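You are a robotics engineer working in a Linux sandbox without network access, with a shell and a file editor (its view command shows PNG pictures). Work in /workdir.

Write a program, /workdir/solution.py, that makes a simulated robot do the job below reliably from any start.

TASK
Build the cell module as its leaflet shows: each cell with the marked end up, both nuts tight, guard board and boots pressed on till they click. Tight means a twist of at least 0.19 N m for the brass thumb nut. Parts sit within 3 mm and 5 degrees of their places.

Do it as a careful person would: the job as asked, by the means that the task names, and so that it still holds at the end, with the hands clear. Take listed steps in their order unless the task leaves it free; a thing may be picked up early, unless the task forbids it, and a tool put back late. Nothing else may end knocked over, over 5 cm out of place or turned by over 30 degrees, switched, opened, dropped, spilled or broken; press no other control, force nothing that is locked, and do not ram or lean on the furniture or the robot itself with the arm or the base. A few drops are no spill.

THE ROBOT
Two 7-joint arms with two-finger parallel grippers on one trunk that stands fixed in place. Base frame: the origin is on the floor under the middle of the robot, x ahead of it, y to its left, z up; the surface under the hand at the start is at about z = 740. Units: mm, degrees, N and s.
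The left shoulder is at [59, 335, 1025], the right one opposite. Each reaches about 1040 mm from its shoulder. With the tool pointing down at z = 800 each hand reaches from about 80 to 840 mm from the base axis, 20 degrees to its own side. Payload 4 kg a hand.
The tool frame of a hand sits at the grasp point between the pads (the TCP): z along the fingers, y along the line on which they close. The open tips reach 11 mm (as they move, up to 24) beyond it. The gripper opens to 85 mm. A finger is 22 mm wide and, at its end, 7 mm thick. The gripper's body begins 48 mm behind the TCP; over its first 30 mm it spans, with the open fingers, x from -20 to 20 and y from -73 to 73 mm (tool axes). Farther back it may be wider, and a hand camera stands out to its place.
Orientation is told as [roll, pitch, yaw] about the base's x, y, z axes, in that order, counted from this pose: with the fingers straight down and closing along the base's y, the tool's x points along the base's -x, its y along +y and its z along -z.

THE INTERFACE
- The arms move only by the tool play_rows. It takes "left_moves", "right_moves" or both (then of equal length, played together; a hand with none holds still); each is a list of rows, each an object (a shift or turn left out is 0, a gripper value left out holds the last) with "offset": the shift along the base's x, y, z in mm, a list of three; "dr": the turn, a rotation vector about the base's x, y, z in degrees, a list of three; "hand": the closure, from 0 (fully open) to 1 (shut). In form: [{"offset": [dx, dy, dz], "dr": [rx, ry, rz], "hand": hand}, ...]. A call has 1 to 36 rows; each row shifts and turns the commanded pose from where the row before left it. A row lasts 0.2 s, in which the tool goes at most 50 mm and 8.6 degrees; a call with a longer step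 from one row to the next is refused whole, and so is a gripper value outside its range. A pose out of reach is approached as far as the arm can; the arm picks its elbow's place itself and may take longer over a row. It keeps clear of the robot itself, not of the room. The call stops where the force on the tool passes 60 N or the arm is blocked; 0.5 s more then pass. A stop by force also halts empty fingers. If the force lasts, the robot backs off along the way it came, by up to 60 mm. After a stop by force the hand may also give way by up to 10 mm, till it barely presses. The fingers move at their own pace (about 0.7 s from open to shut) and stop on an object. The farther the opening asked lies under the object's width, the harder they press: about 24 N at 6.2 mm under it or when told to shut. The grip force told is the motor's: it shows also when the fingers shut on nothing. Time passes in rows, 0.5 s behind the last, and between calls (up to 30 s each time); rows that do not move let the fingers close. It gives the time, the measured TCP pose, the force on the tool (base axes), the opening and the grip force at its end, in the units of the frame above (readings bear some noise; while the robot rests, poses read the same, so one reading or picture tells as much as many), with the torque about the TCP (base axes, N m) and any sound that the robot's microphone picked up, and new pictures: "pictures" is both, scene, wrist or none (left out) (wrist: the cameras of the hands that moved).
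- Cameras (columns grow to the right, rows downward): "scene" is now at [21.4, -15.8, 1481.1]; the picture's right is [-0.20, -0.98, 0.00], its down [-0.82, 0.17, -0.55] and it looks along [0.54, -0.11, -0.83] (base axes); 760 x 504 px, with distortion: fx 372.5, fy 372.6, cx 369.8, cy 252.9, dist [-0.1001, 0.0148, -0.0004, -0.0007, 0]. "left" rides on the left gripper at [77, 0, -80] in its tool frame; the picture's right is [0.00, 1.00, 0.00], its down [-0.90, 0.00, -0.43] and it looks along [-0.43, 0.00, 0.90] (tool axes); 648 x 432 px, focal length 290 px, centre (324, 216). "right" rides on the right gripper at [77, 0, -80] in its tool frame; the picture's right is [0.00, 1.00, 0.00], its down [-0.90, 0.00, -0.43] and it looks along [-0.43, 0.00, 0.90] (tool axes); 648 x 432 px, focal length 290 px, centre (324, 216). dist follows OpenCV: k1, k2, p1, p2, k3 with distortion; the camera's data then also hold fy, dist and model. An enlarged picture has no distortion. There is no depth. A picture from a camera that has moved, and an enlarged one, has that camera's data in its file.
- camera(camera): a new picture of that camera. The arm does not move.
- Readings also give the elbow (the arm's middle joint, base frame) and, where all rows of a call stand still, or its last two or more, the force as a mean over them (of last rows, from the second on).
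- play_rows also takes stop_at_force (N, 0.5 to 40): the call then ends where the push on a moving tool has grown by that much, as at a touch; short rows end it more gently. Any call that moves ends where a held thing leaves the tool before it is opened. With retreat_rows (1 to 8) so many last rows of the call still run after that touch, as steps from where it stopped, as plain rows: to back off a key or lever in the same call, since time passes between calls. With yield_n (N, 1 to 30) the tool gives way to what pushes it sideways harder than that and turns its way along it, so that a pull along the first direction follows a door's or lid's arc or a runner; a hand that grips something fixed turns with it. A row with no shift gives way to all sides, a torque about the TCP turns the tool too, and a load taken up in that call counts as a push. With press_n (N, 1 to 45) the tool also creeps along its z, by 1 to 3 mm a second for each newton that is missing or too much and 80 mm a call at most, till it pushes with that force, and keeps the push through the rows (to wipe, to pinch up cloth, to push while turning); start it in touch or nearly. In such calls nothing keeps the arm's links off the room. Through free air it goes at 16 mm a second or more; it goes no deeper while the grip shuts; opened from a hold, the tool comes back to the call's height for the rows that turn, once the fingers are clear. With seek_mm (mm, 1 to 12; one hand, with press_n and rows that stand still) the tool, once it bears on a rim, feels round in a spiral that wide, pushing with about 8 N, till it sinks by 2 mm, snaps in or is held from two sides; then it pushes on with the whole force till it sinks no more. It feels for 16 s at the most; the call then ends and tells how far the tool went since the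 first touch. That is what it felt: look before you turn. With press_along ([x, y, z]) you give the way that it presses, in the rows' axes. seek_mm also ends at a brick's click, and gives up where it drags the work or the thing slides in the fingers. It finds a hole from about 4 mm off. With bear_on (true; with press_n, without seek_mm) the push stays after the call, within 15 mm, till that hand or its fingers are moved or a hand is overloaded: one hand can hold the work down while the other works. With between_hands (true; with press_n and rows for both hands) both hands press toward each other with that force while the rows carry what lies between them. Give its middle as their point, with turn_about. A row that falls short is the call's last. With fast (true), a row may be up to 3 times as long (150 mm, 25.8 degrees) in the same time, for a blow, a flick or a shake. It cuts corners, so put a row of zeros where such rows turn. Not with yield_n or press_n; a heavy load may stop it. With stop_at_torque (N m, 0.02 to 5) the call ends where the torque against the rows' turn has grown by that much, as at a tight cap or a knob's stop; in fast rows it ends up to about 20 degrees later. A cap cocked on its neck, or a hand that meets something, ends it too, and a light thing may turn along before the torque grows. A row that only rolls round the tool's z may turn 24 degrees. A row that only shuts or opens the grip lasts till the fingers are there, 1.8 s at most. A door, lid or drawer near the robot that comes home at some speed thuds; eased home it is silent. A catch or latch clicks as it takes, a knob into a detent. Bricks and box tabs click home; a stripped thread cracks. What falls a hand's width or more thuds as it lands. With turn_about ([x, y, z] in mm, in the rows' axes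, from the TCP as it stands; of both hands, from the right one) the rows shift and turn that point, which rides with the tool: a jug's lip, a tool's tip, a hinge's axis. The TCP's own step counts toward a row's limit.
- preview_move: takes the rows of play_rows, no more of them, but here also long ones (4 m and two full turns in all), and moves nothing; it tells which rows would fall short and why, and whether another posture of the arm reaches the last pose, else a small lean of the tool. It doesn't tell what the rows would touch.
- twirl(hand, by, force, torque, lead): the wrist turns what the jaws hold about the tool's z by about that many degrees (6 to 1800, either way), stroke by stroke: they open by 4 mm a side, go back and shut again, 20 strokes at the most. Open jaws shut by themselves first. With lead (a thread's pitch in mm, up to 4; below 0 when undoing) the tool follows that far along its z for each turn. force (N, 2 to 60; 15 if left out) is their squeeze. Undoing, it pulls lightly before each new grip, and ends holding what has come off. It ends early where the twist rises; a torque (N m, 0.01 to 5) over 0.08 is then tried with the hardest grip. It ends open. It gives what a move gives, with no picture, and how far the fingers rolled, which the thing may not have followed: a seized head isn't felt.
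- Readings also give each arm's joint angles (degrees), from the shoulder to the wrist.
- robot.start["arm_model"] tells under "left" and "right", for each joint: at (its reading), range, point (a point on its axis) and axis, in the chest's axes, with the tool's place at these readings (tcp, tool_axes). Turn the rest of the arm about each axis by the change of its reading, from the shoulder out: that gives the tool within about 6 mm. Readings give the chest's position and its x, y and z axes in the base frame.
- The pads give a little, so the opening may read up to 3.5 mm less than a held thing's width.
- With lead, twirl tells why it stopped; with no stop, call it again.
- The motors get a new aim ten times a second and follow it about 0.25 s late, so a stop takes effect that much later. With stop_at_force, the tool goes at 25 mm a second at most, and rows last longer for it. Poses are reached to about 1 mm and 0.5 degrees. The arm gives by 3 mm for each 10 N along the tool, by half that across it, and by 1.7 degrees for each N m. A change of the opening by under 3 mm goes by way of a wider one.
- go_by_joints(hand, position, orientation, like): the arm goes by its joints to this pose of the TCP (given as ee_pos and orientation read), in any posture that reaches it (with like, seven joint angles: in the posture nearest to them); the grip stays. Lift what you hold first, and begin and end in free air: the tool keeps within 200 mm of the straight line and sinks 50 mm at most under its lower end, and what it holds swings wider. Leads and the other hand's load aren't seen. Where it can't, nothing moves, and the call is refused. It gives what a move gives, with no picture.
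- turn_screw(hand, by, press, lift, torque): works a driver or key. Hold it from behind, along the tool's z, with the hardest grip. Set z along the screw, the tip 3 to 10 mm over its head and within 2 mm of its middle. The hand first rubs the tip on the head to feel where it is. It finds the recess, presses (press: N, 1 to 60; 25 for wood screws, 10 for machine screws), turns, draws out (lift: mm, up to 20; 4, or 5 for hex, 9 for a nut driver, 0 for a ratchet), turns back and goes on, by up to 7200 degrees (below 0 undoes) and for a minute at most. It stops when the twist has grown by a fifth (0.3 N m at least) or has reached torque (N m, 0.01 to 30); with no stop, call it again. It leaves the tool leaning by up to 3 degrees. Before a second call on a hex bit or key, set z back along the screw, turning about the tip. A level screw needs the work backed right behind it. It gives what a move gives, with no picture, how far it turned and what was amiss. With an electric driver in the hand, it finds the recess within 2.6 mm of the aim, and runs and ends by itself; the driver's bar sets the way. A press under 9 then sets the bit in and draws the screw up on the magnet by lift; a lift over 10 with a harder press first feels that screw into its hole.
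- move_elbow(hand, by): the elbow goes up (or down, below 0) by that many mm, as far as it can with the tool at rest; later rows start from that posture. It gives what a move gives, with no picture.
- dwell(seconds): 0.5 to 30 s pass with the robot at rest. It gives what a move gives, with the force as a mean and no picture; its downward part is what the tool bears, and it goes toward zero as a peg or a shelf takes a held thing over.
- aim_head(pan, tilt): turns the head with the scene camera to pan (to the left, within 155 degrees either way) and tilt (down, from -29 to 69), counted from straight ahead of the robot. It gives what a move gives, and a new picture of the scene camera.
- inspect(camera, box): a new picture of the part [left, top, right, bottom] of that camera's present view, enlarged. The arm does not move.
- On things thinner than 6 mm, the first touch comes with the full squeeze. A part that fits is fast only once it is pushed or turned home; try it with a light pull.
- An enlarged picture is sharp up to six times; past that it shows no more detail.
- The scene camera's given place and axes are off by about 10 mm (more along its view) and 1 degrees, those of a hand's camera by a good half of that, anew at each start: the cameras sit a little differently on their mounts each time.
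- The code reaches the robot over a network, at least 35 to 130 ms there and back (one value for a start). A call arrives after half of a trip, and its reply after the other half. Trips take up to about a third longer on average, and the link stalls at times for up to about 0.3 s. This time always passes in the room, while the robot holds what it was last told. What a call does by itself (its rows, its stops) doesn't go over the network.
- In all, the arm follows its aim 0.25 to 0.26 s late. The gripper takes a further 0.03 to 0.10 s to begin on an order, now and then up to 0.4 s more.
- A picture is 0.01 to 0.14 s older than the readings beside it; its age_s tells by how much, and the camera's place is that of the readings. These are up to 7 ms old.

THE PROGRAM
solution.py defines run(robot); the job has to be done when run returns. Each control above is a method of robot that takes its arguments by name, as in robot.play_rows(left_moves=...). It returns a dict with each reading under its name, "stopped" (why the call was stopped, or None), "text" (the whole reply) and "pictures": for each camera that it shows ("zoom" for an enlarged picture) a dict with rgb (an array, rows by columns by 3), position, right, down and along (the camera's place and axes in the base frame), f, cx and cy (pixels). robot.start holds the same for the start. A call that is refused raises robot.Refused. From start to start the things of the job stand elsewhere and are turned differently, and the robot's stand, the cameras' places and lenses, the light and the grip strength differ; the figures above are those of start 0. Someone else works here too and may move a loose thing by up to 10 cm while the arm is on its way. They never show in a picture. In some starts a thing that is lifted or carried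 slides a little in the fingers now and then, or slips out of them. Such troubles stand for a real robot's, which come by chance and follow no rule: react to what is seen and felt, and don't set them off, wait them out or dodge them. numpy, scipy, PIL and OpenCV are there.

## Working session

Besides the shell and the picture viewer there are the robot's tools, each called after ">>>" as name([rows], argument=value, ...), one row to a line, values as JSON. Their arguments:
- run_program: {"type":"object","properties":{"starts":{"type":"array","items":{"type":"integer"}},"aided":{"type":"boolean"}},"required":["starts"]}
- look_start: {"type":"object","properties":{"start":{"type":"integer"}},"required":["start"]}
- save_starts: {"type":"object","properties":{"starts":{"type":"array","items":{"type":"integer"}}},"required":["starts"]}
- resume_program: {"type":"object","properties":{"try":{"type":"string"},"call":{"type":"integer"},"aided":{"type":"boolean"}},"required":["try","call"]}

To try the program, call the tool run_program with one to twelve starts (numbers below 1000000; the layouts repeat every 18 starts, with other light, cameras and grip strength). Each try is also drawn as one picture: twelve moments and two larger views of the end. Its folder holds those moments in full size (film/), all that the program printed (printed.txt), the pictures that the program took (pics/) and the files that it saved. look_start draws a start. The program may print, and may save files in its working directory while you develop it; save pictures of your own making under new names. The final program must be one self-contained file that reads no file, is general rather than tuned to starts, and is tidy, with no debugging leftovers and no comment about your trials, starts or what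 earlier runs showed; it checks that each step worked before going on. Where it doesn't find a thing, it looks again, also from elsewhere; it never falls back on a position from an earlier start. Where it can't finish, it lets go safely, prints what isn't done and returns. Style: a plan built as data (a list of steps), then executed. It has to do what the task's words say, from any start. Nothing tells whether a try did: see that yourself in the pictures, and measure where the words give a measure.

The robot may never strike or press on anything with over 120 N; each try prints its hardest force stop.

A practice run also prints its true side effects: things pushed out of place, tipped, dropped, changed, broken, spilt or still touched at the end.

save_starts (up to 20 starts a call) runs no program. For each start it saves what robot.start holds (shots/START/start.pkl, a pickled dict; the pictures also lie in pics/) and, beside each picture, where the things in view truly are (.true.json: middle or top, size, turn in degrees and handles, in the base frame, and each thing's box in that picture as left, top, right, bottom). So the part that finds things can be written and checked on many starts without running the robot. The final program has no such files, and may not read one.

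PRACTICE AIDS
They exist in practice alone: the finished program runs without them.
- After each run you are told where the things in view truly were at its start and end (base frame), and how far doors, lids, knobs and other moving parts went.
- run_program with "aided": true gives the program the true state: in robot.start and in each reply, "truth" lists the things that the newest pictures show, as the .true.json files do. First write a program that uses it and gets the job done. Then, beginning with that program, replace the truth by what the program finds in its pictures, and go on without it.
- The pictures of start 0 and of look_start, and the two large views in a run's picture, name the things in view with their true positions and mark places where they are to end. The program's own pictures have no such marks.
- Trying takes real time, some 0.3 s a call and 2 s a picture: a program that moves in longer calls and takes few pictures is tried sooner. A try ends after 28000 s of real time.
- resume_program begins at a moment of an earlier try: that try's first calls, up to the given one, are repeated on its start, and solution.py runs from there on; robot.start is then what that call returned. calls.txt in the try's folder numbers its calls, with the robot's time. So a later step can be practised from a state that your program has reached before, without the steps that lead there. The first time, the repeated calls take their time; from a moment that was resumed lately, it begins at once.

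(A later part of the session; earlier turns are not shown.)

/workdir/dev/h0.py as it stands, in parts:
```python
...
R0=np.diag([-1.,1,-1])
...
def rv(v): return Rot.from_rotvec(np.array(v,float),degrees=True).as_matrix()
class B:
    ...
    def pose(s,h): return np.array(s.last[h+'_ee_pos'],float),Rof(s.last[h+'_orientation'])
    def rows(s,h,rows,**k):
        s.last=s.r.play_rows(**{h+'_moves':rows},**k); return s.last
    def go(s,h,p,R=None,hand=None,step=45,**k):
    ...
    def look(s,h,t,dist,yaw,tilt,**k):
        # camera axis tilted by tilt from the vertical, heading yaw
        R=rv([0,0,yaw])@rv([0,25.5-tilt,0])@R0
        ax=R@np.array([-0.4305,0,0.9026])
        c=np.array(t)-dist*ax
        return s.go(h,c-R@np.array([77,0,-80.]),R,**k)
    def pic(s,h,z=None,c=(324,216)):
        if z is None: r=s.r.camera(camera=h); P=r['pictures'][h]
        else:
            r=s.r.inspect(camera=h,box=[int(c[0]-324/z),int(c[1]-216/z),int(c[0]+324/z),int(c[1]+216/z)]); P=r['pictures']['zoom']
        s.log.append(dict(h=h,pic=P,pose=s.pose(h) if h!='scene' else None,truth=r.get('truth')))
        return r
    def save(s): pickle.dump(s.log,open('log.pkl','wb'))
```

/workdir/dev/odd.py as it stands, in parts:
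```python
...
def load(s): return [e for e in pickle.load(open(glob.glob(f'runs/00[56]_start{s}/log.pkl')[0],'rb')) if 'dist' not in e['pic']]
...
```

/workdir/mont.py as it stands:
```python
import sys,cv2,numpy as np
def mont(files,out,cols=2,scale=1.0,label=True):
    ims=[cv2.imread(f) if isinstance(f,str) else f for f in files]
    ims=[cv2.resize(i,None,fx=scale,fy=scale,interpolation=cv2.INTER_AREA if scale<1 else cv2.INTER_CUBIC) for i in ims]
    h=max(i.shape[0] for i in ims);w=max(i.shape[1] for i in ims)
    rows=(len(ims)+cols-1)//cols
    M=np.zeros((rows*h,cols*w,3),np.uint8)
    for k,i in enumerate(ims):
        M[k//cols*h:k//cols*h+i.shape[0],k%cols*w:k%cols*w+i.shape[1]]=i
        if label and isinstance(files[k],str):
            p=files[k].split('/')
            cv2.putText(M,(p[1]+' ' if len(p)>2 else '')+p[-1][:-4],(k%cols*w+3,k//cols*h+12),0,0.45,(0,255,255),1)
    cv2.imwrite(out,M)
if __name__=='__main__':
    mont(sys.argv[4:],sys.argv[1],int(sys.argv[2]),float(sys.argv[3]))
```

View /workdir/pics/m1.png

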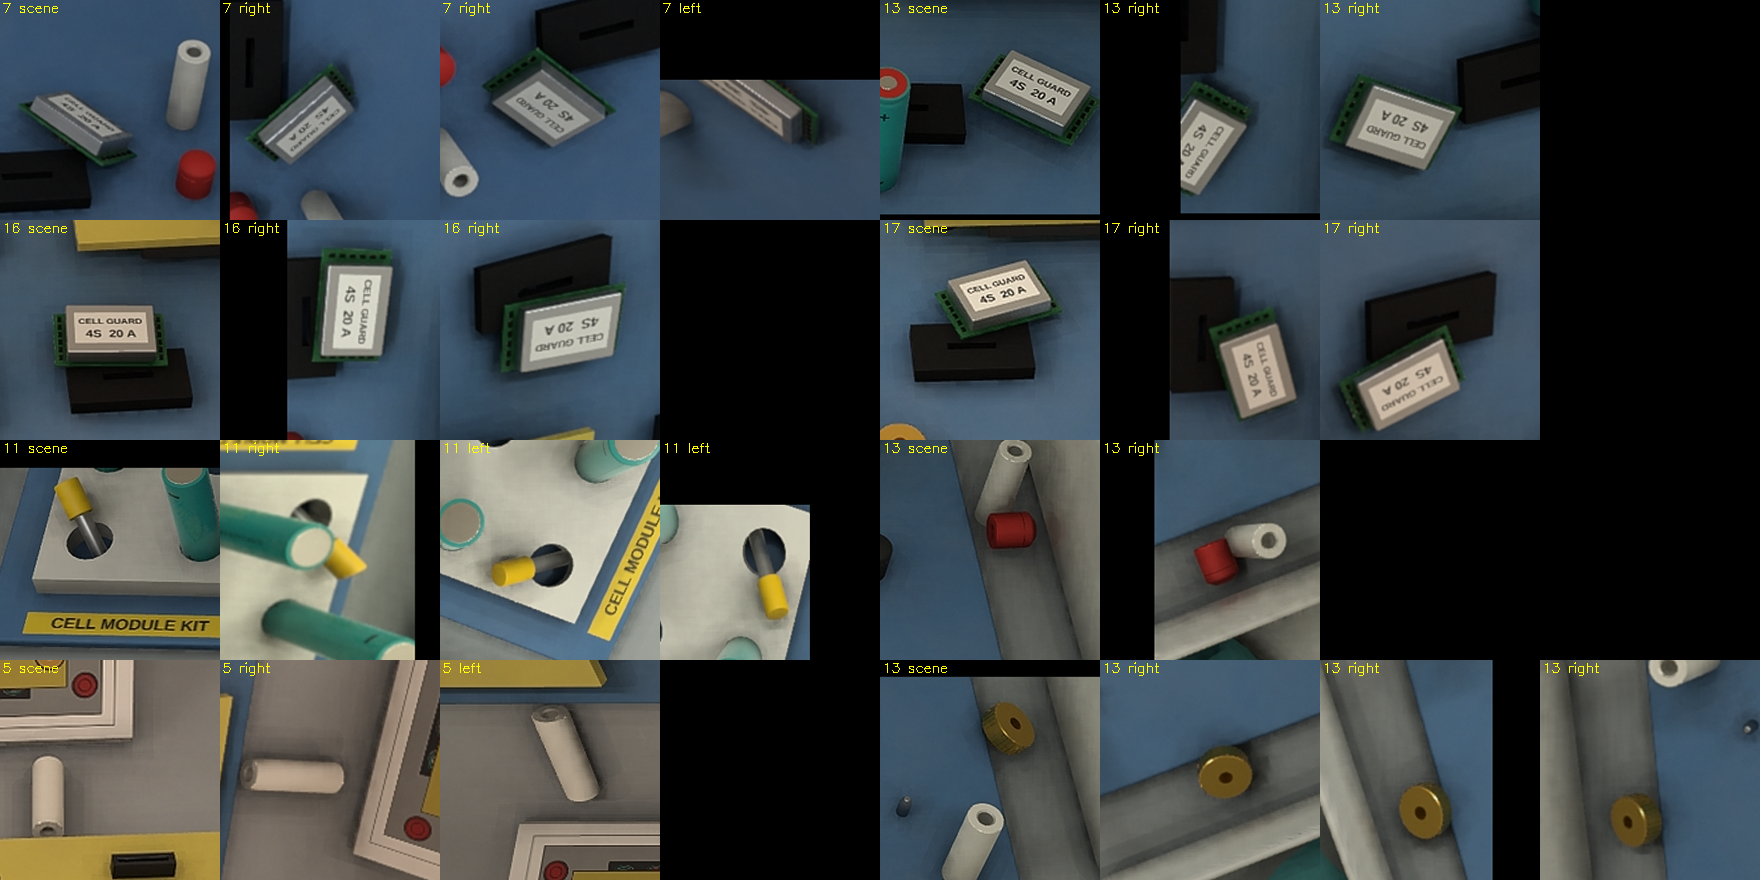

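```bash
cd /workdir
cat dev/h0.py - > solution.py <<'E'
def run(robot):
    import io,contextlib
    f=open('out.txt','w')
    with contextlib.redirect_stdout(f):
        b=B(robot)
        b.go('left',[400,480,1080],rv([0,0,90])@R0,hand=1)
        V=[([408,-58,790],300,-90,10,2),([408,-58,790],300,-75,55,2),([408,-58,790],300,0,45,2),([408,-58,790],300,-160,35,2),([408,-58,790],300,-250,45,2),([408,-58,770],250,-75,5,3),
           ([640,-150,760],220,-90,45,3),([640,-150,760],220,0,10,3),([640,-150,760],220,0,70,3),([635,10,760],220,0,65,3),([635,10,760],220,0,20,3),([635,10,760],220,-60,40,2.5),
           ([737,15,760],240,0,30,2.5),([737,15,760],240,0,65,2.5),([737,15,760],240,-40,45,2.3),
           ([737,-200,760],240,0,25,2.5),([737,-200,760],280,0,75,3),([737,-200,760],240,-60,50,2.5),
           ([570,-225,750],200,0,60,4),([570,-225,750],200,0,10,4),([570,-225,750],200,-90,45,4),([360,-305,765],200,-90,55,4),([360,-305,765],200,-20,15,4),([360,-305,765],200,-200,45,4),
           ([546,96,770],200,0,55,4),([546,96,770],200,-30,15,4),([415,150,775],220,0,55,3),([415,150,775],220,-60,15,4)]
        for t,d,y,ti,z in V:
            b.go('right',b.pose('right')[0]*[1,1,0]+[0,0,940],hand=0)
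            R=rv([0,0,y])@rv([0,25.5-ti,0])@R0
            y0=b.last['right_orientation'][2]; y0=y0-360 if y0>40 else y0
            if abs(y0-y)>120: b.go('right',b.pose('right')[0],rv([0,0,(y+y0)/2])@R0)
            b.look('right',t,d,y,ti); r=b.pic('right',z)
        b.go('right',[400,-100,1000],rv([0,0,-90])@R0)
        r=robot.aim_head(pan=-14,tilt=45); P=r['pictures']['scene']
        T=np.array([380,-100,1000.]); d=T-P['position']; d/=np.linalg.norm(d); y=np.cross(d,[0,0,1]); y/=np.linalg.norm(y); z=np.cross(d,y)
        def shot(X,w):
            d=X-P['position']; cx=P['cx']+P['f']*(d@P['right'])/(d@P['along']); cy=P['cy']+P['f']*(d@P['down'])/(d@P['along'])
            r=robot.inspect(camera='scene',box=[int(cx-w),int(cy-w*.66),int(cx+w),int(cy+w*.66)])
            q=robot.camera(camera='right')['pictures']['right']
            b.log.append(dict(h='scene',pic=r['pictures']['zoom'],pose=b.pose('right'),opening=b.last['right_opening'],hp=q))
        b.go('right',T,np.array([d,y,z]).T)
        for hd in (0,.25,.5,.75,1):
            r=b.rows('right',[{'hand':hd}]); print(hd,r['right_opening']); shot(T-z*50,85)
        shot(T-z*120,170)
        b.go('right',T,np.array([-y,d,z]).T,hand=.5); shot(T-z*50,85); shot(T-z*120,170)
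        for hd in np.arange(0,1.01,.1): print(hd,b.rows('right',[{'hand':float(hd)}])['right_opening'])
        b.save()
    f.close()
E
```

```text
(no output)
```

>>> run_program(starts=[0], aided=true)

```text
start 0: the program ran to its end; ended at 150 s after 125 calls; force stops 0; side effects: none; picture: runs/007_start0/film.png
truly, at the start (base frame, mm): module base middle [408.0, -58.0, 798.0], turned -165.0 degrees; temperature sensor middle [546.0, 96.0, 769.0], turned 177.0 degrees; teal cell middle [415.0, 150.0, 775.0], turned 172.0 degrees; teal cell middle [616.0, 150.0, 781.0], turned 137.0 degrees; teal cell middle [510.0, 150.0, 781.0], turned -176.0 degrees; teal cell middle [669.0, 205.0, 781.0], turned -129.0 degrees; teal cell middle [563.0, 150.0, 781.0], turned -82.0 degrees; teal cell middle [616.0, 205.0, 781.0], turned -35.0 degrees; teal cell middle [563.0, 205.0, 781.0], turned 12.0 degrees; teal cell middle [669.0, 150.0, 781.0], turned 59.0 degrees; spacer sleeve middle [360.0, -305.0, 765.0], turned 24.0 degrees; spacer sleeve middle [686.0, -347.0, 765.0], turned -119.0 degrees; upper cell holder middle [737.0, 15.0, 760.0], turned -90.0 degrees; copper bus plate middle [635.0, 50.0, 757.0], turned -90.0 degrees; copper bus plate middle [635.0, -35.0, 757.0], turned -90.0 degrees; clamp cover middle [737.0, -200.0, 764.0], turned -90.0 degrees
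truly, at the end (base frame, mm): module base middle [408.0, -58.0, 798.0], turned -165.0 degrees; temperature sensor middle [546.0, 96.0, 769.0], turned 177.0 degrees; teal cell middle [415.0, 150.0, 775.0], turned 172.0 degrees; teal cell middle [616.0, 150.0, 781.0], turned 137.0 degrees; teal cell middle [510.0, 150.0, 781.0], turned -176.0 degrees; teal cell middle [669.0, 205.0, 781.0], turned -129.0 degrees; teal cell middle [563.0, 150.0, 781.0], turned -82.0 degrees; teal cell middle [616.0, 205.0, 781.0], turned -35.0 degrees; teal cell middle [563.0, 205.0, 781.0], turned 12.0 degrees; teal cell middle [669.0, 150.0, 781.0], turned 59.0 degrees; spacer sleeve middle [360.0, -305.0, 765.0], turned 24.0 degrees; spacer sleeve middle [686.0, -347.0, 765.0], turned -119.0 degrees; upper cell holder middle [737.0, 15.0, 760.0], turned -90.0 degrees; copper bus plate middle [635.0, 50.0, 757.0], turned -90.0 degrees; copper bus plate middle [635.0, -35.0, 757.0], turned -90.0 degrees; clamp cover middle [737.0, -200.0, 764.0], turned -90.0 degrees
```

```bash
cd /workdir; tail -19 runs/007_start0/out.txt | cut -c1-100; python3 dev/ba0.py runs/005_start0/log.pkl
```

```text
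right go [ 400 -100 1000] err [ 1.4  0.2 -0.5] [ 0.1 -0.1 -0. ] None [3.9, 21.6, -41.6, 94.7, 15.1, 
right go [ 380. -100. 1000.] err [0.2 0.8 0.1] [0.08 0.09 0.15] None [9.4, 48.3, -16.0, 67.4, -19.5,
0 85.1
0.25 64.1
0.5 41.8
0.75 21.3
1 0.2
right go [ 380. -100. 1000.] err [-0.5 -0.8  0.5] [-0.33 -0.12  0.03] None [-1.9, 53.7, -42.5, 67.1,
0.0 85.1
0.1 76.3
0.2 68.3
0.30000000000000004 59.4
0.4 51.3
0.5 42.3
0.6000000000000001 33.9
0.7000000000000001 25.2
0.8 17.0
0.9 8.4
1.0 0.0
11.414709329605103
1615
cam 1035 619 0.2766575066943897
[[-6.32  0.52 -7.16  0.23 -0.51 -0.67]
 [-4.43 -5.06 -3.4  -0.3   0.76 -0.22]
 [ 3.2  -1.59 -3.5   0.07  0.53 -1.35]]
[[0.3  0.19 0.18 0.03 0.04 0.01]
 [0.16 0.24 0.18 0.03 0.02 0.01]
 [0.52 0.47 0.34 0.03 0.03 0.02]]
tcp 1167 835 0.1871451566696578
[[-6.44 -0.12 -6.89  0.14 -0.56 -0.51]
 [-4.93 -4.2  -3.38 -0.26  0.83 -0.16]
 [ 3.75 -1.53 -3.42  0.09  0.44 -1.3 ]]
[[0.19 0.15 0.13 0.02 0.02 0.01]
 [0.15 0.21 0.15 0.03 0.02 0.01]
 [0.41 0.38 0.25 0.02 0.02 0.01]]
```

```bash
cd /workdir; export OMP_NUM_THREADS=1 OPENBLAS_NUM_THREADS=1; ls -d runs/005_start{1,2,3,4,5,6,7,8,9,10} | xargs -P2 -I{} sh -c 'echo {} $(python3 dev/ba0.py {}/log.pkl | grep -E "^(cam|tcp)")'
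python3 mont.py pics/m1.png 4 0.6 $(ls runs/007_start0/pics/*zoom.png | tail -8)
```

```text
runs/005_start1 cam 868 561 0.2089991840062133 tcp 814 518 0.22866330234373322
runs/005_start10 cam 1302 931 0.17126197660328835 tcp 1183 710 0.2586604363518629
runs/005_start2 cam 880 564 0.23448312644434122 tcp 911 569 0.25471129189753583
runs/005_start3 cam 1195 822 0.1944253937446021 tcp 1220 821 0.20922147176750627
runs/005_start5 cam 778 450 0.26989276170431964 tcp 775 434 0.29805780512827273
runs/005_start4 cam 991 541 0.30833842810255874 tcp 1192 759 0.2279929489765138
runs/005_start7 cam 1343 883 0.2188868565635289 tcp 1180 663 0.29076745922574965
runs/005_start6 cam 1489 1007 0.1989369575808344 tcp 1396 881 0.2422286763388244
runs/005_start9 cam 864 501 0.27147444058130077 tcp 809 467 0.2867381114973441
runs/005_start8 cam 1491 980 0.21543625731016114 tcp 1287 750 0.2848215506074325
```

View /workdir/pics/m1.png

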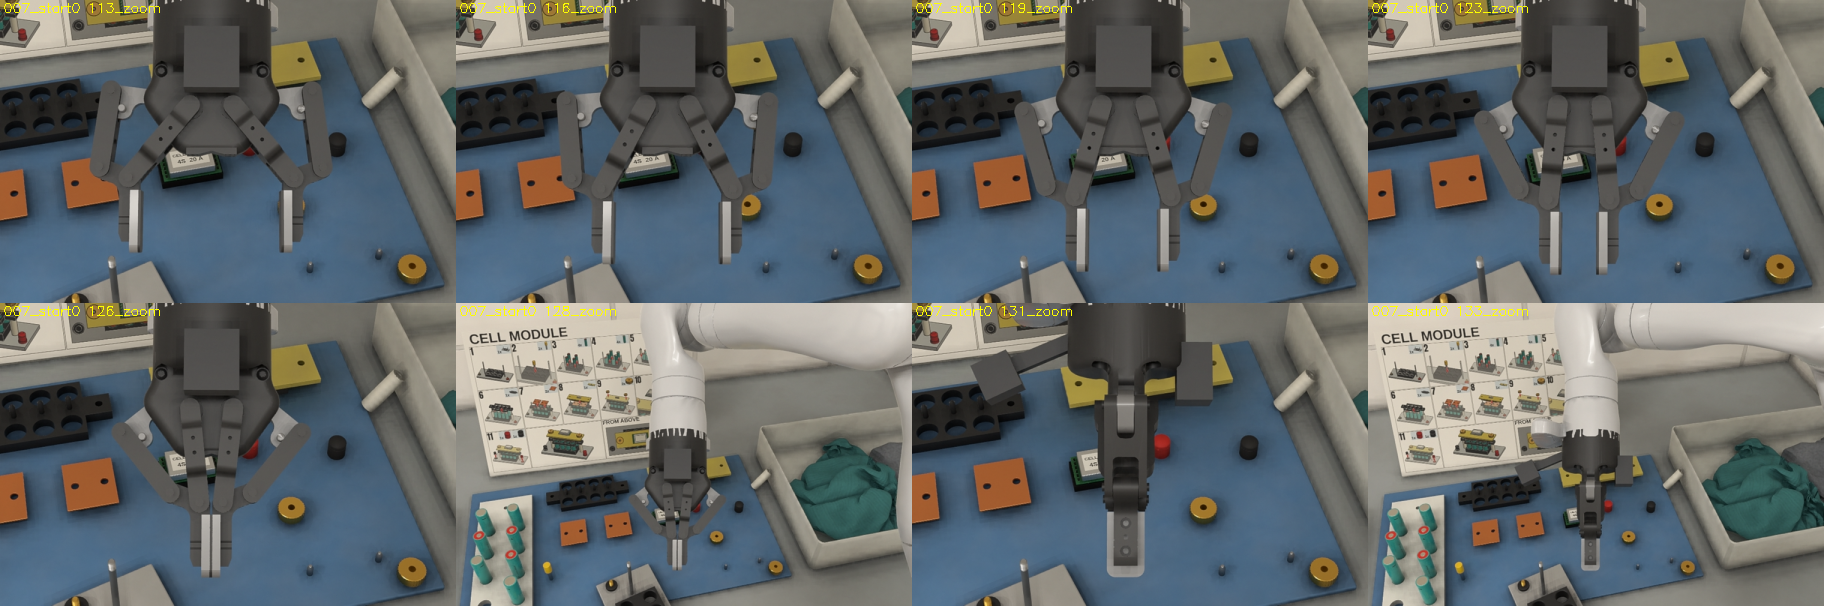

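```bash
cd /workdir; cat > dev/grip.py <<'E'
import pickle,numpy as np,cv2,sys
sys.path[:0]=['.','dev']
from h0 import *
from mont import mont
a=np.radians(25.5); M=np.array([[0,1,0],[-np.cos(a),0,-np.sin(a)],[-np.sin(a),0,np.cos(a)]]).T
L=[e for e in pickle.load(open('runs/007_start0/log.pkl','rb')) if e['h']=='scene']
x=np.array([3.5,-1.55,-3.45,.08,.48,-1.32]); ims=[]
for k in (0,2,3,6,5,7):
    e=L[k];P=e['pic'];C=np.array([P['right'],P['down'],P['along']]).T;c=P['position']+C@x[:3];C=C@rv(x[3:])
    q=e['hp'];R=np.array([q['right'],q['down'],q['along']]).T@M.T;p=q['position']-R@[77,0,-80]
    K=np.array([[P['f'],0,P['cx']-.5],[0,P['f'],P['cy']-.5],[0,0,1]])
    s=.4 if k not in (5,7) else .8; ax=R[:,1] if k<6 else R[:,0]
    W,Hh=560,440; o=p-ax*s*W/2-R[:,2]*(s*Hh-30)
    im=cv2.warpPerspective(P['rgb'][:,:,::-1].copy(),K@C.T@np.array([ax*s,R[:,2]*s,o-c]).T,(W,Hh),flags=cv2.INTER_CUBIC|cv2.WARP_INVERSE_MAP)
    im=(255*(im/255.)**.7).astype(np.uint8); g=im.copy(); st=int(s*25)
    for v in range(-400,400,st):
        u=int(W/2+v/s); cv2.line(g,(u,0),(u,Hh),(0,255,255)); w=int(Hh+(v-30)/s); cv2.line(g,(0,w),(W,w),(0,255,255))
    im=cv2.addWeighted(im,.8,g,.2,0)
    for v in range(-400,400,st*2):
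        cv2.putText(im,str(v),(int(W/2+v/s)-8,10),0,.35,(0,0,255)); cv2.putText(im,str(v),(0,int(Hh+(v-30)/s)+3),0,.35,(0,0,255))
    ims.append(im); print(e['opening'])
mont(ims,'pics/m1.png',3)
E
python3 dev/grip.py;  python3 mont.py pics/m2.png 6 0.5 $(ls runs/007_start0/pics/*zoom.png | head -28)
```

```text
85.1
41.8
21.3
42.4
0.2
42.4
```

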